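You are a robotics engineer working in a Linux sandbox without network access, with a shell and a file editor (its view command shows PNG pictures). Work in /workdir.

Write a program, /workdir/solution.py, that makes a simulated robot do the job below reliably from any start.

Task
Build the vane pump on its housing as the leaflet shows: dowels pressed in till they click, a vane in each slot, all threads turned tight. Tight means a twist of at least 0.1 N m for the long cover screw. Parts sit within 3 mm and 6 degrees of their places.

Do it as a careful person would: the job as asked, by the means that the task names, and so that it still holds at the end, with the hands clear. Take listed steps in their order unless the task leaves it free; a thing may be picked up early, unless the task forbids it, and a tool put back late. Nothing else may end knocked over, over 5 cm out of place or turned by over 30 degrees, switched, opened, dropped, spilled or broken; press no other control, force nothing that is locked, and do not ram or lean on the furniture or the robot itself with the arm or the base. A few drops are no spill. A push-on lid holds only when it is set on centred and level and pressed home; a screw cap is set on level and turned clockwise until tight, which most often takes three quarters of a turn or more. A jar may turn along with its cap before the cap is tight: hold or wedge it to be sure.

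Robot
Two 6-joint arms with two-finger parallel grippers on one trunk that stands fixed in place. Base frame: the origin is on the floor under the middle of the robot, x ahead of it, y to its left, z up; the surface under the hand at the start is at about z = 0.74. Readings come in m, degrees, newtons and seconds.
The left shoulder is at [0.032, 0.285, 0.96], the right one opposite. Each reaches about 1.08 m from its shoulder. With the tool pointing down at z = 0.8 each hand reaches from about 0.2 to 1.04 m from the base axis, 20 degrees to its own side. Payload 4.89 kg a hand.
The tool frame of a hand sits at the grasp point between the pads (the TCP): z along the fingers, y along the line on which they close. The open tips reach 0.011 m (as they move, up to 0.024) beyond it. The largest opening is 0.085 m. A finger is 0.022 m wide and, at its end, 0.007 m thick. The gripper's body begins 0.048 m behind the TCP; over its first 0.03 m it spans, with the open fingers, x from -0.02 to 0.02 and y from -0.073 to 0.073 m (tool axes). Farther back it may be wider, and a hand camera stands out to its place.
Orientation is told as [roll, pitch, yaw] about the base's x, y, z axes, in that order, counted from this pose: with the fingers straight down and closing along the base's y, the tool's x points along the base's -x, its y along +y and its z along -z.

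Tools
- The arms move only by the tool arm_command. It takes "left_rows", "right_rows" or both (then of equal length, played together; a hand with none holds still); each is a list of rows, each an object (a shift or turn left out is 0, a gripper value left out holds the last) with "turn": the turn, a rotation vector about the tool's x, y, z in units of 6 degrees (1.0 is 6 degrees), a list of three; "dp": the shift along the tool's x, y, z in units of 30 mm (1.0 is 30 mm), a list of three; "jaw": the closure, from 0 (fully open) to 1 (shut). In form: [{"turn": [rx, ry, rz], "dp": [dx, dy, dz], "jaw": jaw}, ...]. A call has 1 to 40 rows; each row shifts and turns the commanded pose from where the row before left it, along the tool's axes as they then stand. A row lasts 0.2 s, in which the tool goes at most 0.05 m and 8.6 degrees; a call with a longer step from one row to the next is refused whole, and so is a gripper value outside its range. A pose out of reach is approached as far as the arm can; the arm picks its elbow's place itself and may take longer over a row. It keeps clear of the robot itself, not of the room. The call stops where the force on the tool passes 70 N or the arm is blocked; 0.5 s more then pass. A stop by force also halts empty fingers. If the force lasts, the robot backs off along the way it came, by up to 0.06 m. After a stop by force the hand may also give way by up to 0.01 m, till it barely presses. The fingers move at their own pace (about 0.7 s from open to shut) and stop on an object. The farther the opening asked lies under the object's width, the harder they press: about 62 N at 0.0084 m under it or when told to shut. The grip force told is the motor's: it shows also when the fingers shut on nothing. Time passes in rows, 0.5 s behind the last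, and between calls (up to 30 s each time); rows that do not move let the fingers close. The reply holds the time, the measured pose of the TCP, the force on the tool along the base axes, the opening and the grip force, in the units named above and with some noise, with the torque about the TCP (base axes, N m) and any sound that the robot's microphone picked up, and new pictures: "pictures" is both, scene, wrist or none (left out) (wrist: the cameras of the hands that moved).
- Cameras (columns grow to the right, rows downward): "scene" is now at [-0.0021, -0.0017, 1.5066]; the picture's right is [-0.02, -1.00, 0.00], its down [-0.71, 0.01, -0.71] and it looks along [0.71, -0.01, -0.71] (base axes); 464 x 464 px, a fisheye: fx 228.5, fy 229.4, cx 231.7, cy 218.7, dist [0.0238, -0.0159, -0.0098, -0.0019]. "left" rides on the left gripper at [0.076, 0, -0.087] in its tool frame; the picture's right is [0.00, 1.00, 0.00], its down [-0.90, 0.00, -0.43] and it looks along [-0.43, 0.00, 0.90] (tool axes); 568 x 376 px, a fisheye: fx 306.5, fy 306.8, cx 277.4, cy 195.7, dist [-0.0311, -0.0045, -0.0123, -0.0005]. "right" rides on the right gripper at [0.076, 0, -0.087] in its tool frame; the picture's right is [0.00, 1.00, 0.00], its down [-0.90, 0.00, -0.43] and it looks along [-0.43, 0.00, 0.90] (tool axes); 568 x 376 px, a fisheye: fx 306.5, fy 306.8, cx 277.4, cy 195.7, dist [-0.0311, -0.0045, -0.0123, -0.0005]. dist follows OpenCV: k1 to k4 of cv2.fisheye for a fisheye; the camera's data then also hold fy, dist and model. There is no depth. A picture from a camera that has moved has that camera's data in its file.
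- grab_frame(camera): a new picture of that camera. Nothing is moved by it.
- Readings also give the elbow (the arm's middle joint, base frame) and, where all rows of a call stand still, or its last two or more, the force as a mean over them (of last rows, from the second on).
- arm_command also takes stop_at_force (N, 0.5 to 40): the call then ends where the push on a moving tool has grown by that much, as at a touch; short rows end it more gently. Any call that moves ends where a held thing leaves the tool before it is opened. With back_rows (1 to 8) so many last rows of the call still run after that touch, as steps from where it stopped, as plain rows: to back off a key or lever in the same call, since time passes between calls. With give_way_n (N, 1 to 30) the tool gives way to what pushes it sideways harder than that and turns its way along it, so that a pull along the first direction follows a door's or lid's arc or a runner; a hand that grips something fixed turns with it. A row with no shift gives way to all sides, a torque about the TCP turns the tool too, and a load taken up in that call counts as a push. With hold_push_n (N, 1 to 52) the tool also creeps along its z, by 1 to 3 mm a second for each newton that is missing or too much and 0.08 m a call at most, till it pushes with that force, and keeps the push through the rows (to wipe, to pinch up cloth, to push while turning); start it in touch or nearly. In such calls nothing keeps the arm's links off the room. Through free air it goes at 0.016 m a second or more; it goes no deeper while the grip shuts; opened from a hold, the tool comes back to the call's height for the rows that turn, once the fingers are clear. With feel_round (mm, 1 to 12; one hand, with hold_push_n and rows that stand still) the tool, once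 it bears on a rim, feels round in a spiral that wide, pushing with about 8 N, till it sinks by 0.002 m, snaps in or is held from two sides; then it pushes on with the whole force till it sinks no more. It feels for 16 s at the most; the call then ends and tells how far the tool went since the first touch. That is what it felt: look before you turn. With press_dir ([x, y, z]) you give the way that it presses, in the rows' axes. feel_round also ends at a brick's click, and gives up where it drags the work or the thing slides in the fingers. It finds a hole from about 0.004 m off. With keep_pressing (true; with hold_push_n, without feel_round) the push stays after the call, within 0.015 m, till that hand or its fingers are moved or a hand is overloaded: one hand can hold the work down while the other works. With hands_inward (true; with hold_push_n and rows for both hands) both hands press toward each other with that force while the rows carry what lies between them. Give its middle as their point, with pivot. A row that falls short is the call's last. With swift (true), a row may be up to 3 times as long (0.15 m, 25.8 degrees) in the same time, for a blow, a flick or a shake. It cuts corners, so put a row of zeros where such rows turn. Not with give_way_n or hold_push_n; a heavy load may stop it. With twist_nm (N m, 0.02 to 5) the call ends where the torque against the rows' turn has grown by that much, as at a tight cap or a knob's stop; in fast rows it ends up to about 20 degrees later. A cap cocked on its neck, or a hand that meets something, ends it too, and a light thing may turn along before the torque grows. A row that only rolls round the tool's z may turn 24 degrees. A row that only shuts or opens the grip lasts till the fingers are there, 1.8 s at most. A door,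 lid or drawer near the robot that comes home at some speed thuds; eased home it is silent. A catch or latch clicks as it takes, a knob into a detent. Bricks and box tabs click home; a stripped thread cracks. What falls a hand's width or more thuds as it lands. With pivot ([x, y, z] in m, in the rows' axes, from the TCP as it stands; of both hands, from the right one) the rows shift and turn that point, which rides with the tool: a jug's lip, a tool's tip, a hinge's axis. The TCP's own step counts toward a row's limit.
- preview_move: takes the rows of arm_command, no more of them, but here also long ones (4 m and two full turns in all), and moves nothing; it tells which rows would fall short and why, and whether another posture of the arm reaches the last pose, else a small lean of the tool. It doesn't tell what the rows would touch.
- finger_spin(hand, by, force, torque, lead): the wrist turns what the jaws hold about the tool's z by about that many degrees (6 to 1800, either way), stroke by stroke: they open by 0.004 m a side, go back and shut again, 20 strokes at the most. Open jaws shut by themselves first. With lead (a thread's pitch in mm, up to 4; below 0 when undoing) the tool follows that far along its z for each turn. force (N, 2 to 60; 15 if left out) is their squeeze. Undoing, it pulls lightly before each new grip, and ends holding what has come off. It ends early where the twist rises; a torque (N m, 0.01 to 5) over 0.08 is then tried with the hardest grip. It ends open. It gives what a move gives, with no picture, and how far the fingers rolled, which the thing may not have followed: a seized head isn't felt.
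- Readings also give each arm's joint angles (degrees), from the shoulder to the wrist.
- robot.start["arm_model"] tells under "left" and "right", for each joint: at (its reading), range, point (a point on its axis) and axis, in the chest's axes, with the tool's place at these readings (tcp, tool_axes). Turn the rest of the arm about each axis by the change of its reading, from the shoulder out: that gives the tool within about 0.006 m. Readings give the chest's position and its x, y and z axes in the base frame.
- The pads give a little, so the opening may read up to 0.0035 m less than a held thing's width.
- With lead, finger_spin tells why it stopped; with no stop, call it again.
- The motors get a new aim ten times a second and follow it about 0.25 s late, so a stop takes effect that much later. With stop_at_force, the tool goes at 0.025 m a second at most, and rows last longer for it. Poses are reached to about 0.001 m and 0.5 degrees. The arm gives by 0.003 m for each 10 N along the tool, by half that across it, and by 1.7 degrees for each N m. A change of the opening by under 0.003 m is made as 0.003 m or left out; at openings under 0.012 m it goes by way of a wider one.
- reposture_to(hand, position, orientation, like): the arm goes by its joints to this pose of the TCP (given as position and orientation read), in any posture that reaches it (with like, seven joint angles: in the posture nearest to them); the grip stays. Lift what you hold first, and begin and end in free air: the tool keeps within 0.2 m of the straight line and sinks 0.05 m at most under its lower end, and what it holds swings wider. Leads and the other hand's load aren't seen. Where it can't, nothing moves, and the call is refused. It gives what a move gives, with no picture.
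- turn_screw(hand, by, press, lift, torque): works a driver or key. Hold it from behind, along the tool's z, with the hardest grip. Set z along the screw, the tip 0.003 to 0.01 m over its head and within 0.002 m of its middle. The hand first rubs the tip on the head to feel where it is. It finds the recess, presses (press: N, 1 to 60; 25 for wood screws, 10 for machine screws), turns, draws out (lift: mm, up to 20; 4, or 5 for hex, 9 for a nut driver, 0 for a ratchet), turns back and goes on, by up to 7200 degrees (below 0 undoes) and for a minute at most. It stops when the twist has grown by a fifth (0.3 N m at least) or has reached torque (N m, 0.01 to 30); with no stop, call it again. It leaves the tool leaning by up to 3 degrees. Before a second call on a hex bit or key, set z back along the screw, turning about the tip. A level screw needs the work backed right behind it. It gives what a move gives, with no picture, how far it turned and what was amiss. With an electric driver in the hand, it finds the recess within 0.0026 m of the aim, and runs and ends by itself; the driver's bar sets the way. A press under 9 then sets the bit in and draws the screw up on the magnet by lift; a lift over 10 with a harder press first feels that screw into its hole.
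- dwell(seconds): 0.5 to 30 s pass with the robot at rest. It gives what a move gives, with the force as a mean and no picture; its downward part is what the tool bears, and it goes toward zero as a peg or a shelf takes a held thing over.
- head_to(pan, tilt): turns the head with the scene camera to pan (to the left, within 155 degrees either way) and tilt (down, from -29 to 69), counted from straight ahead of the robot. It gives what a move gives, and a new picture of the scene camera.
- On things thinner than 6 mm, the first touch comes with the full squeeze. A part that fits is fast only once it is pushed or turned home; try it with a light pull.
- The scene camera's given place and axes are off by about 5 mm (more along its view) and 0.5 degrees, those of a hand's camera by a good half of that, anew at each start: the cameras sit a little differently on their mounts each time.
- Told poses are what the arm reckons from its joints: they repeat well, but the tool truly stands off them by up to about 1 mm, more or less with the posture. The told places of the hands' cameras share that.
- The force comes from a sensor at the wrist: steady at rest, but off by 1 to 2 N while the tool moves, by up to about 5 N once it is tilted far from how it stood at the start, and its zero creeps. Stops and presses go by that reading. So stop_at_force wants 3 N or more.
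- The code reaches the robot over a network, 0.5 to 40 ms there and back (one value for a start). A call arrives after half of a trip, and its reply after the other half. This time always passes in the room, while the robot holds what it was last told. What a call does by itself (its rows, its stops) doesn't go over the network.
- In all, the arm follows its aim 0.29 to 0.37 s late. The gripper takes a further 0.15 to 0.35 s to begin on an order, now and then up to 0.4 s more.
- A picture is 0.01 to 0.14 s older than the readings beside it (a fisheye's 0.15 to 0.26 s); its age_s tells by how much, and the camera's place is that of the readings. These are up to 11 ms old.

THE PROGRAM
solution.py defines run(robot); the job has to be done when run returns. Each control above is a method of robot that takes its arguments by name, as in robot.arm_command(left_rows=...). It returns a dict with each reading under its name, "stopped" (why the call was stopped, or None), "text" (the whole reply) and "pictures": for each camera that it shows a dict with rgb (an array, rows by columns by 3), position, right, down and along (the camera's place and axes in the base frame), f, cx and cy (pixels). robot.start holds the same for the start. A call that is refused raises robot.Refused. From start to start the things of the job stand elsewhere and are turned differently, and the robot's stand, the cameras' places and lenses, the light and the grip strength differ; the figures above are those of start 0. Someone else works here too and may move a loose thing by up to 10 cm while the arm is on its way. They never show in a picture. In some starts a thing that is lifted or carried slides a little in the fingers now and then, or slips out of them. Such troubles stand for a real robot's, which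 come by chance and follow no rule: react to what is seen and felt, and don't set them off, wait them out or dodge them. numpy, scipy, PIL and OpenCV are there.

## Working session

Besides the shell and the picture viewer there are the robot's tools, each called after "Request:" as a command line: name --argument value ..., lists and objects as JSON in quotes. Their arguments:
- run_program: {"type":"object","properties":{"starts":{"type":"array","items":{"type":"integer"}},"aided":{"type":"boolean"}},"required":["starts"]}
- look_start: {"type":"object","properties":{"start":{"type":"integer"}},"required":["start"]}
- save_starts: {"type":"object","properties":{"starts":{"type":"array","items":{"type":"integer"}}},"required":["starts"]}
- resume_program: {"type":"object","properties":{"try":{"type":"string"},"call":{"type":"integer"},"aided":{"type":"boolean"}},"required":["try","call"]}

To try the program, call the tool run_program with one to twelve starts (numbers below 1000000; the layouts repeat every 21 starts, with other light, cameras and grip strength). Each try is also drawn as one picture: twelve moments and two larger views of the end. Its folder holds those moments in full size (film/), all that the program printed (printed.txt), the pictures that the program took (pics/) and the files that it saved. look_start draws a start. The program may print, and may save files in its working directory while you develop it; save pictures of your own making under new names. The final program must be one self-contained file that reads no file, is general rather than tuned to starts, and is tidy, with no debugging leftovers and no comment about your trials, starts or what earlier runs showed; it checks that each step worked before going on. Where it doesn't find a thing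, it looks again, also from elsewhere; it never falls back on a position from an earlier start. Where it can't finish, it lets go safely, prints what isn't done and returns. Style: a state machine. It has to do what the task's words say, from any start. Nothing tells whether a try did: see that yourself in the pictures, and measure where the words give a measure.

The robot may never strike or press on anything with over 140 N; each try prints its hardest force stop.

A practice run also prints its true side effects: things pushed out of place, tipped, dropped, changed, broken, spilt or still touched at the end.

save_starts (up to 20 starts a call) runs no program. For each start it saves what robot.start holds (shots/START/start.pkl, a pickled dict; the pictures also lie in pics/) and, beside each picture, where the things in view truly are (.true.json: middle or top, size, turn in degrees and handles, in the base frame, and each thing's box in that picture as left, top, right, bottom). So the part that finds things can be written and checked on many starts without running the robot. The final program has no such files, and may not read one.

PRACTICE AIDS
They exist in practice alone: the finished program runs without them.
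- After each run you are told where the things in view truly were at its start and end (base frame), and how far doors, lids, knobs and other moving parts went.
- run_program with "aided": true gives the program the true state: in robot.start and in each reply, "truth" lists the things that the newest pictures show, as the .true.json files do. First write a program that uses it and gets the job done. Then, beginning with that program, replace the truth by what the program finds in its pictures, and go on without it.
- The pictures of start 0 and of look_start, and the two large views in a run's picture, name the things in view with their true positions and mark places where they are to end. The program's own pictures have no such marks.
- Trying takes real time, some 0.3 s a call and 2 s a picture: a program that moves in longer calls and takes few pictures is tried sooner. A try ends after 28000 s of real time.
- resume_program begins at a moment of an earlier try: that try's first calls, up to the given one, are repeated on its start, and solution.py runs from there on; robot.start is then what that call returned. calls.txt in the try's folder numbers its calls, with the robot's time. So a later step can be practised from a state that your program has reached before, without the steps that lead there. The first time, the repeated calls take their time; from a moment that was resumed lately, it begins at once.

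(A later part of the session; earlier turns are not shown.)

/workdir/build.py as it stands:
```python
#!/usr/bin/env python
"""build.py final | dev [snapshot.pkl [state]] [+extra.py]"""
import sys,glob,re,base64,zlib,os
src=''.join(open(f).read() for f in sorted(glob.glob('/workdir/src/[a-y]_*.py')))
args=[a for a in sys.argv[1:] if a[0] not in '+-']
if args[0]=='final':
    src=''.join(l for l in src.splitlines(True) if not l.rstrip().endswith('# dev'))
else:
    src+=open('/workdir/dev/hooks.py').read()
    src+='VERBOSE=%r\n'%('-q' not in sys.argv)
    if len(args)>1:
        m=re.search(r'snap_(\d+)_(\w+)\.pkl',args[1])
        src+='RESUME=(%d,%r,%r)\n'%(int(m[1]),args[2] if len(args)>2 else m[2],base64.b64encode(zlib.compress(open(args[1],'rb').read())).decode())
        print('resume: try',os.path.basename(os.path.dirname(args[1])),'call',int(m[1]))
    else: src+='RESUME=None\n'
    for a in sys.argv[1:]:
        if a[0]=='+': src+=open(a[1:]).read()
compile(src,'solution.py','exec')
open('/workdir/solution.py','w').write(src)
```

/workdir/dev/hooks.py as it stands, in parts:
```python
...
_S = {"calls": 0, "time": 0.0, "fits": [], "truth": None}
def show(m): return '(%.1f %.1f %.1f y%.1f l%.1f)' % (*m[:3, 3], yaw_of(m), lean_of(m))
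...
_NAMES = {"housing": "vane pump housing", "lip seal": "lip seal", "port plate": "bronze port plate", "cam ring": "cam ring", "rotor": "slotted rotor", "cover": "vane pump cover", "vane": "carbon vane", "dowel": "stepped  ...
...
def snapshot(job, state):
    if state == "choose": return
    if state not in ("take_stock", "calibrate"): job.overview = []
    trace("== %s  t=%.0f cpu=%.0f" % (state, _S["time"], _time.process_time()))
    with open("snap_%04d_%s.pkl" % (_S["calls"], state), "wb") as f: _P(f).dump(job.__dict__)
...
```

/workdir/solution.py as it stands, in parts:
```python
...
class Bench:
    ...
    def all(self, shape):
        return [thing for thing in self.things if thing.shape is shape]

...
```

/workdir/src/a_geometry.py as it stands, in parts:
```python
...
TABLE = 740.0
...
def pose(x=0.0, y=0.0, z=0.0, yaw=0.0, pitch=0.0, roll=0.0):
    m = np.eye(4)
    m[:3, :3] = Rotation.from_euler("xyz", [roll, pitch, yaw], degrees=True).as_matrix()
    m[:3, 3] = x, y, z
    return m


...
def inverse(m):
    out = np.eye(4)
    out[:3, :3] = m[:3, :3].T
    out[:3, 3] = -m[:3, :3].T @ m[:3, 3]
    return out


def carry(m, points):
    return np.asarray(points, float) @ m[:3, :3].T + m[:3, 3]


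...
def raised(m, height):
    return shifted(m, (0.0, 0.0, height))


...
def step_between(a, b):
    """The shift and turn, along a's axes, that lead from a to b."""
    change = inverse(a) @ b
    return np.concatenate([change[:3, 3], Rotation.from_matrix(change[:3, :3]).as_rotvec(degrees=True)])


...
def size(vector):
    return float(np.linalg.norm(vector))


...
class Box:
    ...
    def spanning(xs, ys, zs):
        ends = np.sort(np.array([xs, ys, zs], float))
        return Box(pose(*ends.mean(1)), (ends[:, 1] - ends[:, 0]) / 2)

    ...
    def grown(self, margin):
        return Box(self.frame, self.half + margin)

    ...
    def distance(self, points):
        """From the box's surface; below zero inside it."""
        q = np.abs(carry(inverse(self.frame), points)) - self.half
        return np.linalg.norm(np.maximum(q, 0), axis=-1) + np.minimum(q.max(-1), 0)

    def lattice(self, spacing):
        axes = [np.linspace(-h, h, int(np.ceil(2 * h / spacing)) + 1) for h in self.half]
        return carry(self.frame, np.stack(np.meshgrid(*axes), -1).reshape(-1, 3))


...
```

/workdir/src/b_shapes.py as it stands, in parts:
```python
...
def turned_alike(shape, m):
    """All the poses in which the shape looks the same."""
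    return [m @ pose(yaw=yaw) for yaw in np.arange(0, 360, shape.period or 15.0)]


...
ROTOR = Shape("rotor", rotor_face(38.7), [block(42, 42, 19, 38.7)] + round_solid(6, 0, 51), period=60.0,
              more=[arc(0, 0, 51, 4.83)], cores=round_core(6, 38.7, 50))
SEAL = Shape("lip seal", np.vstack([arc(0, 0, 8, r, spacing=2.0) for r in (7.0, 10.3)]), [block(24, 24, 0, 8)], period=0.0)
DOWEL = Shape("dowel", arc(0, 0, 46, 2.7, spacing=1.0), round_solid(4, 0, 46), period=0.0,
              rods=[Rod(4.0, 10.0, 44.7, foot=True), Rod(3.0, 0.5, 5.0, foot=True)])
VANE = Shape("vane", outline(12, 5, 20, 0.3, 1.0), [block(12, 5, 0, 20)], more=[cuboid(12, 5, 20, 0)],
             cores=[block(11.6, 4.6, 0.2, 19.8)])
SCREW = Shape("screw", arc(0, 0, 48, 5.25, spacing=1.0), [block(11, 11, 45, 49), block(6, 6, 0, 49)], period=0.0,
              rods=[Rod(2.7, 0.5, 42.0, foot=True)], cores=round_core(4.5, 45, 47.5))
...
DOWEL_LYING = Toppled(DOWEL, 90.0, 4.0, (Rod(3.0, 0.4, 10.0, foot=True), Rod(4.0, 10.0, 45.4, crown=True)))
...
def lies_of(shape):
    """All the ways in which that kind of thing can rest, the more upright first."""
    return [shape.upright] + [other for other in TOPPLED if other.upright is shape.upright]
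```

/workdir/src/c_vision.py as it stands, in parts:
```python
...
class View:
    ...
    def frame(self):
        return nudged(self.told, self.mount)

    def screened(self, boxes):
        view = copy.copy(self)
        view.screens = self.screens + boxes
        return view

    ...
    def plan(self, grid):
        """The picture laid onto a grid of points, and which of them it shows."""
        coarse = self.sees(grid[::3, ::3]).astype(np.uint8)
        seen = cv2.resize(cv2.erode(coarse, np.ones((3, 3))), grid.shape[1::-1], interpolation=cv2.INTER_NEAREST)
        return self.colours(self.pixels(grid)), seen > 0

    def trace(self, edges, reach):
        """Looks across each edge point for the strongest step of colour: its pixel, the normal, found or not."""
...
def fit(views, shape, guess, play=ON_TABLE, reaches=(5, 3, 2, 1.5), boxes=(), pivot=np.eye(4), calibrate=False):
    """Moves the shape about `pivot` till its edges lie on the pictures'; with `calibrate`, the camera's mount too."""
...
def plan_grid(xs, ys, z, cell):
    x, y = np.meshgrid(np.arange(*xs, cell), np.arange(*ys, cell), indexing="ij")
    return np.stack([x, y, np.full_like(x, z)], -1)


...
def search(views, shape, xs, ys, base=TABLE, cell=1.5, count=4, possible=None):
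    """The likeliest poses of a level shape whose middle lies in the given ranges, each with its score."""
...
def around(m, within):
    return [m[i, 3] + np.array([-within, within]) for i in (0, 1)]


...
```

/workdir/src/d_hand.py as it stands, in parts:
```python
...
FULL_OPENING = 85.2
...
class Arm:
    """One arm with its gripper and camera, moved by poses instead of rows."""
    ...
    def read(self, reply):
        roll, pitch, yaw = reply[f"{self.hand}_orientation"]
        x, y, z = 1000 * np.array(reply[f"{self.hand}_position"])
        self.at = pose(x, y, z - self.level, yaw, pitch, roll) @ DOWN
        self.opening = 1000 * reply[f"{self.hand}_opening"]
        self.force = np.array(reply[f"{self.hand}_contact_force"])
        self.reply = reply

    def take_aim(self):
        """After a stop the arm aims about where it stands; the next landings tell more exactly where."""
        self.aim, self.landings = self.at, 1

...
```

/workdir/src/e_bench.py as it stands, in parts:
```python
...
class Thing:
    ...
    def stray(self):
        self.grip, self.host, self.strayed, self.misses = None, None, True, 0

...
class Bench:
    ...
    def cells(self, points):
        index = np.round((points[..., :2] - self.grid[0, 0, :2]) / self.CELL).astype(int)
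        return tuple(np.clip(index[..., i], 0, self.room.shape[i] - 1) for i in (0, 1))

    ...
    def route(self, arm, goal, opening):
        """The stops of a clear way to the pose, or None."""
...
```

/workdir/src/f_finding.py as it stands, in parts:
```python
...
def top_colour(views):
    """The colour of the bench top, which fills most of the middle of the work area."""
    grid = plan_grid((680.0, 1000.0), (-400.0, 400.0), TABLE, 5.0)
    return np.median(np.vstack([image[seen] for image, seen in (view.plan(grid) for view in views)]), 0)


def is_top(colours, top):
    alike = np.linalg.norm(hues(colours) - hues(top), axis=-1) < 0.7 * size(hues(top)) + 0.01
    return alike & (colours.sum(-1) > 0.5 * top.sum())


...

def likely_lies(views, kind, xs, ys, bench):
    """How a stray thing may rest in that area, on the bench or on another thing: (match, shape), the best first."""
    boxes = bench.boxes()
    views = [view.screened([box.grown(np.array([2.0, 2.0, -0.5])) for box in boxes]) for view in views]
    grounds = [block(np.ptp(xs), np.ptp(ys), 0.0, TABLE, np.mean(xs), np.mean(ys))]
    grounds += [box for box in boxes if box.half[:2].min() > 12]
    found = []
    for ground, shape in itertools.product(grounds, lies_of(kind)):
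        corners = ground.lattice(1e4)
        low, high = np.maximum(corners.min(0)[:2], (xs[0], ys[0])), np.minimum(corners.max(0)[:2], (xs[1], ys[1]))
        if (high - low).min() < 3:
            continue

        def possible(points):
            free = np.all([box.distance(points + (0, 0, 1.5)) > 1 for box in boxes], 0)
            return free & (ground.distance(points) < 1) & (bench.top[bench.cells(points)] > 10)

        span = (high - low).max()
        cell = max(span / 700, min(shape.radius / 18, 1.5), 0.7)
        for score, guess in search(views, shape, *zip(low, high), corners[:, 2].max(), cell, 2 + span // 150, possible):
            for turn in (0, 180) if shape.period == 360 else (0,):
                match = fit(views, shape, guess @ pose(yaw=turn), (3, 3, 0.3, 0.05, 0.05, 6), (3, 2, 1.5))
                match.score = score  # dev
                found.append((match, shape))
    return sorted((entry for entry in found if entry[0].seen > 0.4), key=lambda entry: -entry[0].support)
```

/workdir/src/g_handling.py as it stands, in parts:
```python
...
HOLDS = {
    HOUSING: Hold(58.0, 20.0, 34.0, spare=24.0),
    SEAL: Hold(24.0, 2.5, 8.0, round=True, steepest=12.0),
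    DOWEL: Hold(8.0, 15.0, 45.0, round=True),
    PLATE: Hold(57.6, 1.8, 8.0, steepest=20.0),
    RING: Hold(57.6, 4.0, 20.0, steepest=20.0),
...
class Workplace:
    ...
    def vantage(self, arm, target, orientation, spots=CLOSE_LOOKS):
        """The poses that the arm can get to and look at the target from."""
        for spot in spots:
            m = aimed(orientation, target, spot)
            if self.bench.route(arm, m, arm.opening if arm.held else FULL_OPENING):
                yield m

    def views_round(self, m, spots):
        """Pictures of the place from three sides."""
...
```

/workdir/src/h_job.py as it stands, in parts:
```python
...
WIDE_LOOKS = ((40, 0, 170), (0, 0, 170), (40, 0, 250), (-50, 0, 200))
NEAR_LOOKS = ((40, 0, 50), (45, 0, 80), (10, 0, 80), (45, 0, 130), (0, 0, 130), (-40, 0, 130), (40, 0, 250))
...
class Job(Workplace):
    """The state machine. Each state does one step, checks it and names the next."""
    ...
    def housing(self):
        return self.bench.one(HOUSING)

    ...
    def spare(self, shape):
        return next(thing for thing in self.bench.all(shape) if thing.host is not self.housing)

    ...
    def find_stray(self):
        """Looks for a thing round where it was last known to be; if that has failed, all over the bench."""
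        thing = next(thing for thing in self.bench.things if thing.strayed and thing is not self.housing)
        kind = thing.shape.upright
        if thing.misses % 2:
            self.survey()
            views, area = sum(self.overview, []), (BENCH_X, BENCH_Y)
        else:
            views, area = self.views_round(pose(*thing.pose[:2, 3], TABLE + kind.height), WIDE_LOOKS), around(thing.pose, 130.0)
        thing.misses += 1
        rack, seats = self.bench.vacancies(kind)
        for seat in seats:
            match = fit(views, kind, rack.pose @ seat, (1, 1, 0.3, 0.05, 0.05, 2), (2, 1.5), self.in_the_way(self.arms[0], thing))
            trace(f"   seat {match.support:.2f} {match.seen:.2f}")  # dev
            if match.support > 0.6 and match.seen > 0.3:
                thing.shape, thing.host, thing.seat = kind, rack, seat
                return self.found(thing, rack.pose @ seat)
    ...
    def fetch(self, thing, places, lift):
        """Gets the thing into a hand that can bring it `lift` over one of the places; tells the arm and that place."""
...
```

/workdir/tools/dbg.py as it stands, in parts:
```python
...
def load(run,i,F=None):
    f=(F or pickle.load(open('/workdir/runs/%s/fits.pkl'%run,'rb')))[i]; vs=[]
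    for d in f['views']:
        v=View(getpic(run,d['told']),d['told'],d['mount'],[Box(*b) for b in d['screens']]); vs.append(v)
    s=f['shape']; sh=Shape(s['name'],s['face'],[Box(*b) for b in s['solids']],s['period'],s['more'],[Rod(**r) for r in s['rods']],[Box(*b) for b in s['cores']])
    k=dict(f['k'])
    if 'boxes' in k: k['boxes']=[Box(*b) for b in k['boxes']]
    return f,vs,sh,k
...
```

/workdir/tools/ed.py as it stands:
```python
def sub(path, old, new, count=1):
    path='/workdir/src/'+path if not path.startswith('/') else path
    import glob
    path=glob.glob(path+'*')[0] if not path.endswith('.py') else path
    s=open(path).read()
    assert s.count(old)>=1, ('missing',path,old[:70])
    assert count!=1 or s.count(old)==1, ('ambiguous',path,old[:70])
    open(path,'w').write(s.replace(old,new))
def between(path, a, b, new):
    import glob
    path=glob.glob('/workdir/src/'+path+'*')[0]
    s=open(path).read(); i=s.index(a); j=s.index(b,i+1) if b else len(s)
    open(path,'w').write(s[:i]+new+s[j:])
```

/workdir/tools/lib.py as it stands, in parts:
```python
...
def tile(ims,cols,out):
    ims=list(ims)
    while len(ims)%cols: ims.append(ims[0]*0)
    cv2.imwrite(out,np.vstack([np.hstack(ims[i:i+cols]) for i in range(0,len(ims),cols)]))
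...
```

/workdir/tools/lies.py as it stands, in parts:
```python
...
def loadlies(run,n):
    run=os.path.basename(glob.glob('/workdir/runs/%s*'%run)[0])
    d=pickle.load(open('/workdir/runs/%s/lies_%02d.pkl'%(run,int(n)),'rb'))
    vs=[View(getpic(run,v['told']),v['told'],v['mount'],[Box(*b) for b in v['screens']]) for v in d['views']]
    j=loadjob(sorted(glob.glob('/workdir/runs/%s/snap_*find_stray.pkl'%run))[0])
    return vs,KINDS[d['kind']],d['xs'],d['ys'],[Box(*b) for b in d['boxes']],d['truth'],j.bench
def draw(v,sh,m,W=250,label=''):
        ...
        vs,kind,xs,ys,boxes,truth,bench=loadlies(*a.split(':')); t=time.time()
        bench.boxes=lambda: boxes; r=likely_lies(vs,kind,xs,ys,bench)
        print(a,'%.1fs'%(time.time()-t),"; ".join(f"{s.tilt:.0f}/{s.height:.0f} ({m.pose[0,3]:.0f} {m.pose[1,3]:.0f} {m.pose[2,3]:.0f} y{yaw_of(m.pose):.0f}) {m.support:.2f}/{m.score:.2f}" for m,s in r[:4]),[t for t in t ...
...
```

View /workdir/view/a.png

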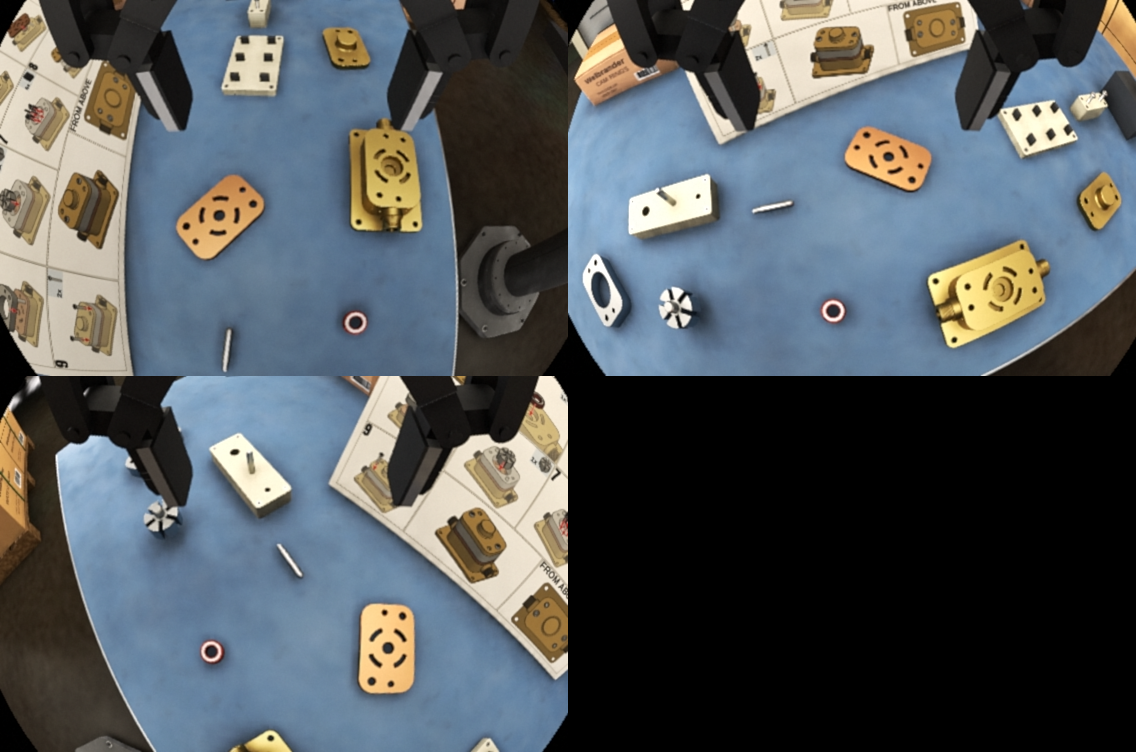

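```bash
cd /workdir/tools; cat > e1.py <<'E'
from ed import *
between('f_','def likely_lies',None,'''def patches(views, xs, ys, bench):
    """Flat boxes round the places in that area where the views do not show the bare top, the largest first."""
    cell = 1.5
    grid = plan_grid(xs, ys, TABLE + 3, cell)
    votes = np.zeros(grid.shape[:2])
    for view in views:
        image, seen = view.plan(grid)
        votes += seen * np.where(is_top(image, top_colour([view])), -1.0, 1.0)
    covered = ((votes > 0) & (bench.top[bench.cells(grid)] > 10)).astype(np.uint8)
    covered = cv2.morphologyEx(cv2.morphologyEx(covered, cv2.MORPH_OPEN, np.ones((2, 2))), cv2.MORPH_CLOSE, np.ones((5, 5)))
    stats = cv2.connectedComponentsWithStats(covered)[2][1:]
    return [Box.spanning(xs[0] + cell * np.array([i, i + rows]), ys[0] + cell * np.array([j, j + columns]), (0.0, TABLE))
            for j, i, columns, rows, area in sorted(stats, key=lambda entry: -entry[4])[:12] if area > 10]


def likely_lies(views, kind, xs, ys, bench):
    """How a stray thing may rest in that area, on the bench or on another thing: (match, shape), the best first."""
    boxes = bench.boxes()
    views = [view.screened([box.grown(np.array([2.0, 2.0, -0.5])) for box in boxes]) for view in views]
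    grounds = [patch.grown(np.array([8.0, 8.0, 0.0])) for patch in patches(views, xs, ys, bench)]
    grounds += [box for box in boxes if box.half[:2].min() > 12]
    found = []
    for ground, shape in itertools.product(grounds, lies_of(kind)):
        corners = ground.lattice(1e4)
        low, high = np.maximum(corners.min(0)[:2], (xs[0], ys[0])), np.minimum(corners.max(0)[:2], (xs[1], ys[1]))
        if (high - low).min() < 3:
            continue

        def possible(points):
            return np.all([box.distance(points + (0, 0, 1.5)) > 1 for box in boxes], 0) & (ground.distance(points) < 1)

        height = corners[:, 2].max()
        for score, guess in search(views, shape, *zip(low, high), height, np.clip(shape.radius / 18, 0.7, 1.5), 2, possible):
            for turn in (0, 180) if shape.period == 360 else (0,):
                match = fit(views, shape, guess @ pose(yaw=turn), (3, 3, 0.3, 0.05, 0.05, 6), (3, 2, 1.5))
                match.support -= 0.15 * (height > TABLE + 1)  # the other thing's edges may pass for its own
                match.score = score  # dev
                found.append((match, shape))
    return sorted((entry for entry in found if entry[0].seen > 0.4), key=lambda entry: -entry[0].support)
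''')
sub('h_','around(thing.pose, 130.0)','around(thing.pose, 220.0)')
E
python e1.py; sed -i 's/bench.boxes=lambda: boxes; r=likely_lies(vs,kind,xs,ys,bench)/bench.boxes=lambda: boxes\n        if 200<np.ptp(xs)<300: xs,ys=xs+np.array([-90,90]),ys+np.array([-90,90])\n        r=likely_lies(vs,kind,xs,ys,bench)/' lies.py; python lies.py 038:1 038:3 038:4 038:5 038:6
```

```text
038:1 7.6s 51/45 (1137 333 740 y-176) 0.73/0.26; 141/47 (1148 331 740 y25) 0.64/0.26; 141/47 (1146 346 740 y21) 0.59/0.30; 0/51 (1120 332 740 y6) 0.58/0.31 [([1137, 331, 760], 7.0, 51)]
038:3 86.0s 51/45 (1136 331 740 y170) 0.75/0.17; 90/42 (1139 333 740 y-167) 0.63/0.20; 90/42 (1137 333 740 y12) 0.62/0.20; 51/45 (1158 327 740 y-178) 0.59/0.17 [([1137, 331, 760], 7.0, 51)]
038:4 1.2s 51/45 (1138 332 740 y175) 0.70/0.23; 141/47 (1150 326 740 y3) 0.47/0.21; 0/51 (1149 334 740 y5) 0.43/0.16; 141/47 (1148 342 740 y1) 0.43/0.20 [([1137, 331, 760], 7.0, 51)]
038:5 6.2s 90/8 (1003 179 740 y-78) 0.77/0.57; 90/8 (1003 180 740 y101) 0.76/0.57; 90/8 (1048 -37 740 y102) 0.75/0.47; 90/8 (1035 23 740 y101) 0.75/0.47 [([894, 144, 744], -2.0, 90)]
038:6 0.6s 90/8 (756 8 747 y-7) 0.40/0.17; 90/8 (756 8 747 y173) 0.34/0.17; 90/8 (739 8 773 y83) 0.19/0.20; 90/8 (739 8 773 y-93) 0.17/0.20 [([894, 144, 744], -2.0, 90)]
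numpy/_core/fromnumeric.py:3860: RuntimeWarning: Mean of empty slice.
  return _methods._mean(a, axis=axis, dtype=dtype,
numpy/_core/_methods.py:136: RuntimeWarning: invalid value encountered in divide
  ret = um.true_divide(
```

```bash
cd /workdir/tools; cat > t26.py <<'E'
from lies import *
vs,kind,xs,ys,boxes,truth,bench=loadlies('038',5)
xs,ys=xs+np.array([-90,90]),ys+np.array([-90,90]); print(xs,ys)
grid=plan_grid(xs,ys,TABLE+3,1.5)
ims=[]
for v in vs[:3]:
    im,seen=v.plan(grid); im=im.clip(0,255).astype(np.uint8)[...,::-1].copy(); im[~seen]//=3
    t=(bench.top[bench.cells(grid)]>10).astype(np.uint8); im[cv2.morphologyEx(t,cv2.MORPH_GRADIENT,np.ones((2,2)))>0]=(0,0,255)
    ims.append(im[::-1,::-1])
tile(ims,3,'/workdir/view/a.png')
views=[v.screened([b.grown(np.array([2,2,-.5])) for b in boxes]) for v in vs]
for p in patches(views,xs,ys,bench): print(p.frame[:2,3].round(),2*p.half[:2].round())
for y in (70,80,90,100):
    r=fit(vs,DOWEL_LYING,pose(894,144,740,y),(3,3,.3,.05,.05,6),(3,2,1.5)); print(show(r.pose),r.support,r.seen)
E
python t26.py
```

```text
[ 618.3125013 1058.3125013] [-156.78841196  283.21158804]
[896. 146.] [ 8. 44.]
[1020.   84.] [10. 40.]
[804. 247.] [16.  6.]
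[1002.  168.] [ 6. 14.]
[1033.   22.] [ 4. 16.]
[1007.  144.] [ 6. 10.]
[1043.  -23.] [ 4. 14.]
[998. 197.] [ 4. 12.]
[1027.   46.] [4. 8.]
[1038.   -0.] [ 4. 10.]
(894.3 143.7 740.0 y71.5 l0.0) 0.375 1.0
(894.5 144.9 740.0 y81.2 l0.0) 0.44385026737967914 1.0
(893.4 145.2 740.0 y94.3 l0.0) 0.42702702702702705 1.0
(894.6 143.3 740.0 y98.2 l0.0) 0.37967914438502676 1.0
```

View /workdir/view/a.png

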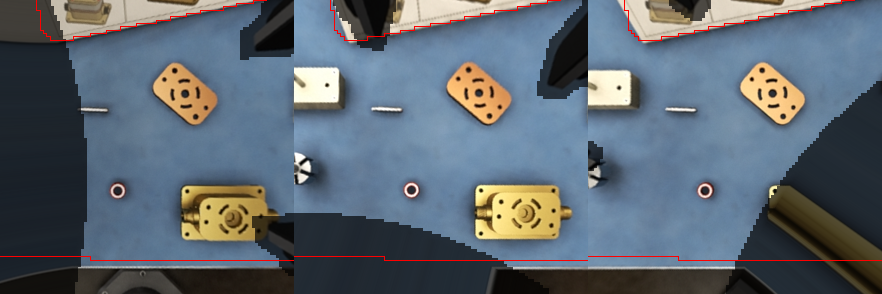

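```bash
cd /workdir/tools; cat > t26.py <<'E'
from lies import *
vs,kind,xs,ys,boxes,truth,bench=loadlies('038',5)
ims=[]
for y in (88,-92):
    r=fit(vs,DOWEL_LYING,pose(894,144,740,y),(3,3,.3,.05,.05,6),(3,2,1.5)); print(show(r.pose),r.support,r.seen)
    ims+=[draw(v,DOWEL_LYING,r.pose if y>0 else pose(894,144,740,y),330) for v in vs]
tile(ims,3,'/workdir/view/a.png')
E
python t26.py
```

```text
(893.3 143.5 740.0 y93.4 l0.0) 0.39037433155080214 1.0
(895.9 143.8 740.0 y-91.0 l0.0) 0.5126903553299492 1.0
```

View /workdir/view/a.png

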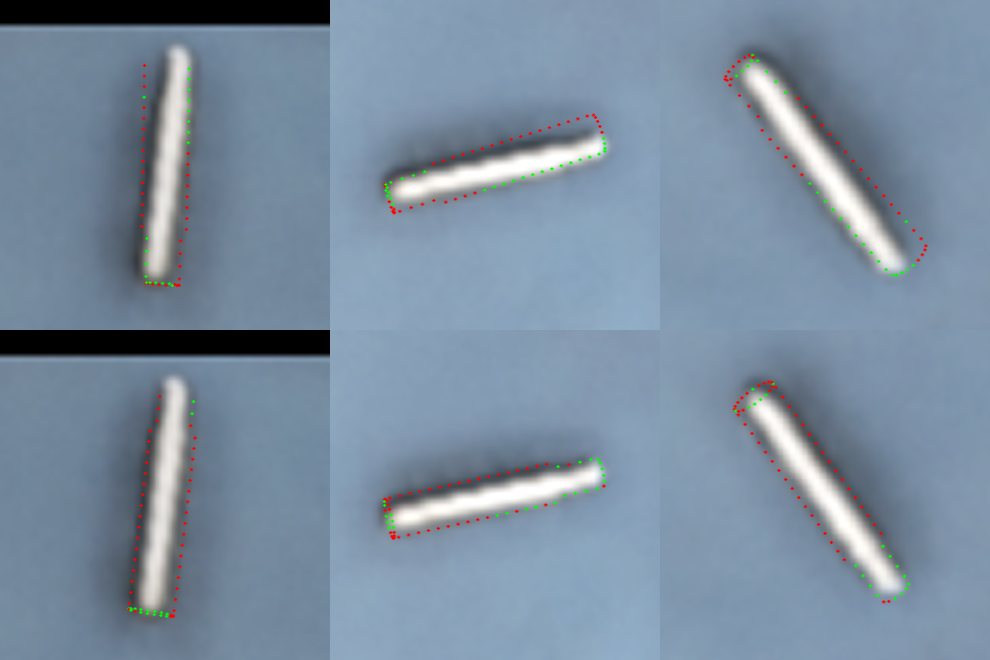

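```bash
cd /workdir; python - <<'E'
import json,glob
fs=sorted(glob.glob('runs/038_*/pics/*.true.json')); print(len(fs))
import pickle
fs=sorted(glob.glob('runs/038_*/pics/*'))[:3]; print(fs)
d=pickle.load(open(glob.glob('shots/*/start.pkl')[0],'rb'))
t=json.load(open(sorted(glob.glob('shots/*/pics/*.true.json')+glob.glob('shots/*/*.true.json'))[0]))
t=t if isinstance(t,list) else t.get('things',t)
for e in t:
    if 'dowel' in e['name'] or 'vane' == e['name'][-4:]: print(e); 
E
```

```text
0
['runs/038_start9/pics/107_left.json', 'runs/038_start9/pics/107_left.png', 'runs/038_start9/pics/109_left.json']
{'name': 'carbon vane', 'centre': [0.84, -0.08, 0.754], 'size': [0.012, 0.005, 0.02], 'yaw': 0.0, 'tilt': 0, 'foot_top_z': [0.744, 0.764], 'box': [116, 257, 124, 268]}
{'name': 'carbon vane', 'centre': [0.84, -0.12, 0.754], 'size': [0.012, 0.005, 0.02], 'yaw': 0.0, 'tilt': 0, 'foot_top_z': [0.744, 0.764], 'box': [96, 255, 104, 266]}
{'name': 'carbon vane', 'centre': [0.84, -0.16, 0.754], 'size': [0.012, 0.005, 0.02], 'yaw': 0.0, 'tilt': 0, 'foot_top_z': [0.744, 0.764], 'box': [77, 253, 86, 265]}
{'name': 'carbon vane', 'centre': [0.88, -0.08, 0.754], 'size': [0.012, 0.005, 0.02], 'yaw': 0.0, 'tilt': 0, 'foot_top_z': [0.744, 0.764]}
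{'name': 'carbon vane', 'centre': [0.88, -0.12, 0.754], 'size': [0.012, 0.005, 0.02], 'yaw': 0.0, 'tilt': 0, 'foot_top_z': [0.744, 0.764], 'box': [103, 274, 111, 286]}
{'name': 'carbon vane', 'centre': [0.88, -0.16, 0.754], 'size': [0.012, 0.005, 0.02], 'yaw': 0.0, 'tilt': 0, 'foot_top_z': [0.744, 0.764], 'box': [85, 271, 93, 283]}
{'name': 'stepped dowel', 'centre': [0.87, 0.358, 0.776], 'size': [0.008, 0.008, 0.046], 'yaw': -90.0, 'tilt': 0, 'foot_top_z': [0.753, 0.799]}
{'name': 'stepped dowel', 'centre': [0.87, 0.324, 0.776], 'size': [0.008, 0.008, 0.046], 'yaw': -90.0, 'tilt': 0, 'foot_top_z': [0.753, 0.799]}
```

```bash
cd /workdir; cat > dev/x8.py <<'E'
# data collection: drop things, look at them, forget them
import random as _random
_rng = _random.Random()
_seen = []
_alook = Arm.look
def _al(self):
    v = _alook(self); _seen.extend(_S["truth"] or []); return v
Arm.look = _al
def _save(views, kind, xs, ys, bench, truth):
    _S["n"] = _S.get("n", 0) + 1
    d = dict(kind=kind.name, xs=xs, ys=ys, boxes=[(b.frame, b.half) for b in bench.boxes()], truth=truth,
             views=[dict(told=v.told, mount=v.mount, screens=[(b.frame, b.half) for b in v.screens]) for v in views])
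    _pickle.dump(d, open("lies_%02d.pkl" % _S["n"], "wb")); trace(f"   lies {_S['n']} {kind.name} {truth}")
def _let_slip(self, arm, thing, goal, row):
    way = []
    for stop in self.bench.route(arm, goal, arm.opening): way += arm.between(way[-1] if way else arm.aim, stop) + [stop]
    way = [arm.aim] * max(-row, 0) + way + way[-1:] * 4
    rows = []
    for m in way:
        step = step_between(arm.aim, m); rows.append({"dp": (step[:3] / 30).tolist(), "turn": (step[3:] / 6).tolist()}); arm.aim = m
    k = min(max(row, 0), len(rows) - 4); rows[k]["jaw"] = float(1 - (HOLDS[thing.shape].width + 6) / FULL_OPENING)
    arm.read(self.robot.arm_command(**{f"{arm.hand}_rows": rows[:k + 3]})); arm.take_aim()
    thing.pose = arm.at @ inverse(thing.grip); arm.held = None; thing.stray()
_old = []
def _collect(self):
    if not DROPS: return "done"
    kind = DROPS.pop(0); row = _rng.choice([0, 0, 1, 1, 2, 3])
    thing = self.spare(kind)
    trace(f"-- DROP {kind.name} row {row} from {show(thing.pose)}")
    arm, place = self.fetch(thing, turned_alike(kind, pose(0, 0, 80)), 0.0)
    _let_slip(self, arm, thing, next(self.vantage(arm, carry(self.housing.pose, (0, 0, 34)), self.housing.pose @ place @ thing.grip)), row)
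    snapshot(self, "find_stray")
    self.bench.things.remove(thing)
    _seen.clear()
    views = self.views_round(pose(*thing.pose[:2, 3], TABLE + kind.height), WIDE_LOOKS)
    known = [carry(t.pose, (0, 0, kind.height / 2)) for t in self.bench.all(kind)] + _old
    ts = [(np.round(1000 * np.array(t["centre"])).astype(int).tolist(), t["yaw"], t["tilt"]) for t in _seen if t["name"] == _NAMES[kind.name]]
    ts = [t for t in ts if all(size(c - t[0]) > 4 for c in known)][-1:]
    _save(views, kind, *around(thing.pose, 220.0), self.bench, ts)
    if ts:
        _old.append(np.array(ts[0][0], float)); m = pose(*ts[0][0])
        _save(self.views_round(raised(m, 4), NEAR_LOOKS), kind, *around(m, 14.0), self.bench, ts)
    return "choose"
Job.collect = _collect
_choose = Job.choose
def _ch(self):
    state = _choose(self)
    return state if state == "move_housing" else "collect"
Job.choose = _ch
E
cat > dev/p.py <<'E'
DROPS=[DOWEL,VANE,SCREW,VANE,DOWEL,VANE,SCREW,SEAL,VANE,ROTOR]
E
./build.py dev +dev/p.py +dev/x8.py
```

```text
(no output)
```

Request:
run_program --starts '[2,4,6,8,10,12]' --aided true

```text
start 2: the program ran to its end; ended at 559 s after 305 calls; force stops 0; side effects: none; picture: runs/039_start2/film.png
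truly, at the start (base frame, m): vane pump housing middle [0.736, 0.171, 0.757], turned -129.0 degrees; lip seal middle [0.932, 0.435, 0.744], turned -51.0 degrees; bronze port plate middle [0.749, 0.419, 0.744], turned -26.0 degrees; cam ring middle [0.91, 0.226, 0.75], turned 51.0 degrees; slotted rotor middle [0.805, 0.308, 0.765], turned 17.0 degrees; carbon vane middle [0.84, -0.03, 0.754], turned 0.0 degrees; carbon vane middle [0.84, -0.07, 0.754], turned 0.0 degrees; carbon vane middle [0.84, -0.11, 0.754], turned 0.0 degrees; carbon vane middle [0.88, -0.03, 0.754], turned 0.0 degrees; carbon vane middle [0.88, -0.07, 0.754], turned 0.0 degrees; carbon vane middle [0.88, -0.11, 0.754], turned 0.0 degrees; vane pump cover middle [0.683, -0.135, 0.752], turned -85.0 degrees; stepped dowel middle [0.87, 0.408, 0.776], turned -90.0 degrees; stepped dowel middle [0.87, 0.374, 0.776], turned -90.0 degrees; long cover screw middle [0.87, -0.18, 0.768], turned -90.0 degrees; long cover screw middle [0.87, -0.22, 0.768], turned -90.0 degrees
truly, at the end (base frame, m): vane pump housing middle [0.691, 0.02, 0.757], turned 90.0 degrees; lip seal middle [0.911, 0.437, 0.744], turned -46.0 degrees; bronze port plate middle [0.749, 0.419, 0.744], turned -26.0 degrees; cam ring middle [0.91, 0.226, 0.75], turned 51.0 degrees; slotted rotor middle [0.784, 0.262, 0.763], turned -53.0 degrees; carbon vane middle [0.757, -0.043, 0.742], turned -167.0 degrees; carbon vane middle [0.744, -0.078, 0.742], turned 80.0 degrees; carbon vane middle [0.81, -0.092, 0.742], turned 102.0 degrees; carbon vane middle [0.836, 0.01, 0.746], turned -151.0 degrees; carbon vane middle [0.88, -0.07, 0.754], turned 0.0 degrees; carbon vane middle [0.88, -0.11, 0.754], turned 0.0 degrees; vane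 pump cover middle [0.683, -0.135, 0.752], turned -85.0 degrees; stepped dowel middle [0.999, 0.313, 0.744], turned -8.0 degrees; stepped dowel middle [0.825, 0.338, 0.744], turned 127.0 degrees; long cover screw middle [0.789, -0.035, 0.744], turned 0.0 degrees; long cover screw middle [0.814, -0.199, 0.744], turned 60.0 degrees
truly, parts that move: way bar (green end pushed in: it drives in; red: o slides from -5 (shut) to 5 (open) mm: 5 at the start, 5 to 5 on the way, 5 at the end; electric cross screwdriver shaft turns from 0 (shut) to 360 (open) degrees: 0 at the start, 0 to 0 on the way, 0 at the end

start 4: the program ran to its end; ended at 556 s after 308 calls; force stops 0; side effects: none; picture: runs/039_start4/film.png
truly, at the start (base frame, m): vane pump housing middle [0.705, 0.167, 0.757], turned -22.0 degrees; lip seal middle [0.652, -0.041, 0.744], turned 88.0 degrees; bronze port plate middle [0.758, 0.298, 0.744], turned 150.0 degrees; cam ring middle [0.923, 0.087, 0.75], turned 150.0 degrees; slotted rotor middle [0.883, 0.28, 0.765], turned -61.0 degrees; carbon vane middle [0.84, -0.03, 0.754], turned 0.0 degrees; carbon vane middle [0.84, -0.07, 0.754], turned 0.0 degrees; carbon vane middle [0.84, -0.11, 0.754], turned 0.0 degrees; carbon vane middle [0.88, -0.03, 0.754], turned 0.0 degrees; carbon vane middle [0.88, -0.07, 0.754], turned 0.0 degrees; carbon vane middle [0.88, -0.11, 0.754], turned 0.0 degrees; vane pump cover middle [0.747, -0.002, 0.752], turned 7.0 degrees; stepped dowel middle [0.87, 0.408, 0.776], turned -90.0 degrees; stepped dowel middle [0.87, 0.374, 0.776], turned -90.0 degrees; long cover screw middle [0.87, -0.18, 0.768], turned -90.0 degrees; long cover screw middle [0.87, -0.22, 0.768], turned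 -90.0 degrees
truly, at the end (base frame, m): vane pump housing middle [0.672, -0.14, 0.757], turned -90.0 degrees; lip seal middle [0.699, -0.039, 0.744], turned -111.0 degrees; bronze port plate middle [0.758, 0.298, 0.744], turned 150.0 degrees; cam ring middle [0.923, 0.087, 0.75], turned 150.0 degrees; slotted rotor middle [0.774, 0.109, 0.76], turned -56.0 degrees; carbon vane middle [0.796, -0.033, 0.742], turned -85.0 degrees; carbon vane middle [0.782, -0.08, 0.75], turned 29.0 degrees; carbon vane middle [0.766, -0.143, 0.742], turned -25.0 degrees; carbon vane middle [0.878, -0.034, 0.757], turned 86.0 degrees; carbon vane middle [0.88, -0.07, 0.754], turned 0.0 degrees; vane pump cover middle [0.747, -0.002, 0.752], turned 7.0 degrees; stepped dowel middle [0.845, 0.294, 0.744], turned 180.0 degrees; stepped dowel middle [0.817, 0.233, 0.744], turned 149.0 degrees; long cover screw middle [0.832, -0.149, 0.744], turned -151.0 degrees; long cover screw middle [0.743, -0.152, 0.744], turned 39.0 degrees; vane pump leaflet middle [1.119, 0.074, 0.873], turned -85.0 degrees
truly, parts that move: way bar (green end pushed in: it drives in; red: o slides from -5 (shut) to 5 (open) mm: 5 at the start, 5 to 5 on the way, 5 at the end; electric cross screwdriver shaft turns from 0 (shut) to 360 (open) degrees: 0 at the start, 0 to 0 on the way, 0 at the end

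start 6: the program ran to its end; ended at 593 s after 304 calls; force stops 0; side effects: none; picture: runs/039_start6/film.png
truly, at the start (base frame, m): vane pump housing middle [0.847, -0.048, 0.757], turned 14.0 degrees; lip seal middle [0.719, -0.013, 0.744], turned -121.0 degrees; bronze port plate middle [0.896, 0.134, 0.744], turned 105.0 degrees; cam ring middle [0.743, 0.234, 0.75], turned -98.0 degrees; slotted rotor middle [0.814, 0.076, 0.765], turned 11.0 degrees; carbon vane middle [0.89, -0.13, 0.754], turned 0.0 degrees; carbon vane middle [0.89, -0.17, 0.754], turned 0.0 degrees; carbon vane middle [0.89, -0.21, 0.754], turned 0.0 degrees; carbon vane middle [0.93, -0.13, 0.754], turned 0.0 degrees; carbon vane middle [0.93, -0.17, 0.754], turned 0.0 degrees; carbon vane middle [0.93, -0.21, 0.754], turned 0.0 degrees; vane pump cover middle [0.822, -0.321, 0.752], turned -178.0 degrees; stepped dowel middle [0.92, 0.308, 0.776], turned -90.0 degrees; stepped dowel middle [0.92, 0.274, 0.776], turned -90.0 degrees; long cover screw middle [0.92, -0.28, 0.768], turned -90.0 degrees; long cover screw middle [0.92, -0.32, 0.768], turned -90.0 degrees
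truly, at the end (base frame, m): vane pump housing middle [0.71, -0.1, 0.757], turned 90.0 degrees; lip seal middle [0.808, 0.049, 0.752], turned 53.0 degrees; bronze port plate middle [0.908, 0.072, 0.744], turned 106.0 degrees; cam ring middle [0.743, 0.234, 0.75], turned -98.0 degrees; slotted rotor middle [0.728, 0.156, 0.76], turned 12.0 degrees; carbon vane middle [0.826, -0.128, 0.75], turned 31.0 degrees; carbon vane middle [0.845, -0.119, 0.742], turned -93.0 degrees; vane pump cover middle [0.822, -0.321, 0.752], turned -178.0 degrees; stepped dowel middle [0.86, 0.188, 0.744], turned 142.0 degrees; stepped dowel middle [0.836, 0.113, 0.744], turned 131.0 degrees; long cover screw middle [0.92, -0.32, 0.768], turned -90.0 degrees; electric cross screwdriver middle [0.9, -0.421, 0.899], turned 0.0 degrees; vane pump leaflet middle [1.148, 0.057, 0.873], turned -105.0 degrees; way bar (green end pushed in: it drives in; red: o middle [0.9, -0.426, 0.848], slid to 0.005 (shut -0.005, open 0.005)
truly, parts that move: electric cross screwdriver shaft turns from 0 (shut) to 360 (open) degrees: 0 at the start, 0 to 0 on the way, 0 at the end; way bar (green end pushed in: it drives in; red: o slides from -5 (shut) to 5 (open) mm: 5 at the start, 5 to 5 on the way, 5 at the end
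collect: the right arm has no clear way

start 8: the program ran to its end; ended at 606 s after 330 calls; force stops 0; side effects: none; picture: runs/039_start8/film.png
truly, at the start (base frame, m): vane pump housing middle [0.742, -0.148, 0.757], turned -7.0 degrees; lip seal middle [0.724, 0.215, 0.744], turned -97.0 degrees; bronze port plate middle [0.897, 0.125, 0.744], turned 113.0 degrees; cam ring middle [0.921, -0.04, 0.75], turned 58.0 degrees; slotted rotor middle [0.743, 0.15, 0.765], turned 85.0 degrees; carbon vane middle [0.84, -0.22, 0.754], turned 0.0 degrees; carbon vane middle [0.84, -0.26, 0.754], turned 0.0 degrees; carbon vane middle [0.88, -0.26, 0.754], turned 0.0 degrees; vane pump cover middle [0.947, -0.184, 0.752], turned 63.0 degrees; stepped dowel middle [0.87, 0.258, 0.776], turned -90.0 degrees; stepped dowel middle [0.87, 0.224, 0.776], turned -90.0 degrees; long cover screw middle [0.87, -0.33, 0.768], turned -90.0 degrees; long cover screw middle [0.87, -0.37, 0.768], turned -90.0 degrees; electric cross screwdriver middle [0.85, -0.471, 0.899], turned 0.0 degrees; way bar (green end pushed in: it drives in; red: o middle [0.85, -0.476, 0.848], slid to 0.005 (shut -0.005, open 0.005); electric cross screwdriver shaft middle [0.85, -0.47, 0.795], turned to 0.0 degrees (shut 0.0, open 360.0)
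truly, at the end (base frame, m): vane pump housing middle [0.69, -0.05, 0.757], turned 90.0 degrees; lip seal middle [0.725, 0.211, 0.744], turned -102.0 degrees; bronze port plate middle [0.897, 0.125, 0.744], turned 113.0 degrees; cam ring middle [0.921, -0.04, 0.75], turned 58.0 degrees; slotted rotor middle [0.725, 0.077, 0.763], turned -114.0 degrees; carbon vane middle [0.831, -0.137, 0.742], turned -72.0 degrees; carbon vane middle [0.704, -0.205, 0.746], turned -171.0 degrees; carbon vane middle [0.749, -0.248, 0.742], turned -160.0 degrees; carbon vane middle [0.843, -0.145, 0.746], turned 19.0 degrees; carbon vane middle [0.88, -0.22, 0.754], turned 0.0 degrees; carbon vane middle [0.88, -0.26, 0.754], turned 0.0 degrees; vane pump cover middle [0.947, -0.184, 0.752], turned 63.0 degrees; stepped dowel middle [0.805, 0.065, 0.744], turned 8.0 degrees; stepped dowel middle [0.84, 0.13, 0.744], turned 6.0 degrees; long cover screw middle [0.767, -0.17, 0.744], turned 33.0 degrees; long cover screw middle [0.87, -0.37, 0.768], turned -90.0 degrees
truly, parts that move: way bar (green end pushed in: it drives in; red: o slides from -5 (shut) to 5 (open) mm: 5 at the start, 5 to 5 on the way, 5 at the end; electric cross screwdriver shaft turns from 0 (shut) to 360 (open) degrees: 0 at the start, 0 to 0 on the way, 0 at the end
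calibrate: the left arm has no clear way
collect: the right arm has no clear way
collect: the rotor is not where it was

start 10: the program ran to its end; ended at 618 s after 326 calls; force stops 0; side effects: none; picture: runs/039_start10/film.png
truly, at the start (base frame, m): vane pump housing middle [0.758, -0.033, 0.757], turned 12.0 degrees; lip seal middle [0.787, -0.132, 0.744], turned 159.0 degrees; bronze port plate middle [0.936, 0.002, 0.744], turned -148.0 degrees; cam ring middle [0.941, 0.126, 0.75], turned -100.0 degrees; slotted rotor middle [0.805, 0.276, 0.765], turned -153.0 degrees; vane pump cover middle [0.74, -0.296, 0.752], turned 158.0 degrees; stepped dowel middle [0.92, 0.258, 0.776], turned -90.0 degrees; stepped dowel middle [0.92, 0.224, 0.776], turned -90.0 degrees; long cover screw middle [0.92, -0.33, 0.768], turned -90.0 degrees; long cover screw middle [0.92, -0.37, 0.768], turned -90.0 degrees; electric cross screwdriver middle [0.9, -0.471, 0.899], turned 0.0 degrees; way bar (green end pushed in: it drives in; red: o middle [0.9, -0.475, 0.848], slid to 0.005 (shut -0.005, open 0.005); electric cross screwdriver shaft middle [0.9, -0.47, 0.795], turned to 0.0 degrees (shut 0.0, open 360.0)
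truly, at the end (base frame, m): vane pump housing middle [0.73, -0.03, 0.757], turned 90.0 degrees; bronze port plate middle [0.936, 0.002, 0.744], turned -148.0 degrees; cam ring middle [0.941, 0.126, 0.75], turned -100.0 degrees; slotted rotor middle [0.771, 0.315, 0.763], turned -119.0 degrees; vane pump cover middle [0.74, -0.296, 0.752], turned 158.0 degrees; stepped dowel middle [0.858, 0.142, 0.744], turned -32.0 degrees; stepped dowel middle [0.844, 0.067, 0.744], turned -9.0 degrees; long cover screw middle [0.911, -0.238, 0.755], turned -11.0 degrees; long cover screw middle [0.92, -0.37, 0.768], turned -90.0 degrees; electric cross screwdriver middle [0.9, -0.471, 0.899], turned 0.0 degrees; way bar (green end pushed in: it drives in; red: o middle [0.9, -0.475, 0.848], slid to 0.005 (shut -0.005, open 0.005)
truly, parts that move: way bar (green end pushed in: it drives in; red: o slides from -5 (shut) to 5 (open) mm: 5 at the start, 5 to 5 on the way, 5 at the end; electric cross screwdriver shaft turns from 0 (shut) to 360 (open) degrees: 0 at the start, 0 to 0 on the way, 0 at the end
collect: the right arm has no clear way
collect: the lip seal is not where it was

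start 12: the program ran to its end; ended at 603 s after 319 calls; force stops 0; side effects: none; picture: runs/039_start12/film.png
truly, at the start (base frame, m): vane pump housing middle [0.771, 0.02, 0.757], turned -24.0 degrees; lip seal middle [0.998, -0.031, 0.744], turned 114.0 degrees; bronze port plate middle [0.756, 0.257, 0.744], turned 121.0 degrees; cam ring middle [0.929, 0.124, 0.75], turned -101.0 degrees; slotted rotor middle [1.007, 0.027, 0.765], turned 88.0 degrees; carbon vane middle [0.89, -0.16, 0.754], turned 0.0 degrees; carbon vane middle [0.93, -0.16, 0.754], turned 0.0 degrees; vane pump cover middle [0.761, -0.145, 0.752], turned 46.0 degrees; stepped dowel middle [0.92, 0.358, 0.776], turned -90.0 degrees; stepped dowel middle [0.92, 0.324, 0.776], turned -90.0 degrees; long cover screw middle [0.92, -0.23, 0.768], turned -90.0 degrees; long cover screw middle [0.92, -0.27, 0.768], turned -90.0 degrees; electric cross screwdriver middle [0.9, -0.371, 0.899], turned 0.0 degrees; way bar (green end pushed in: it drives in; red: o middle [0.9, -0.375, 0.848], slid to 0.005 (shut -0.005, open 0.005); electric cross screwdriver shaft middle [0.9, -0.37, 0.795], turned to 0.0 degrees (shut 0.0, open 360.0)
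truly, at the end (base frame, m): 
truly, parts that move: way bar (green end pushed in: it drives in; red: o slides from -5 (shut) to 5 (open) mm: 5 at the start, 5 to 5 on the way, 5 at the end; electric cross screwdriver shaft turns from 0 (shut) to 360 (open) degrees: 0 at the start, 0 to 0 on the way, 0 at the end
```

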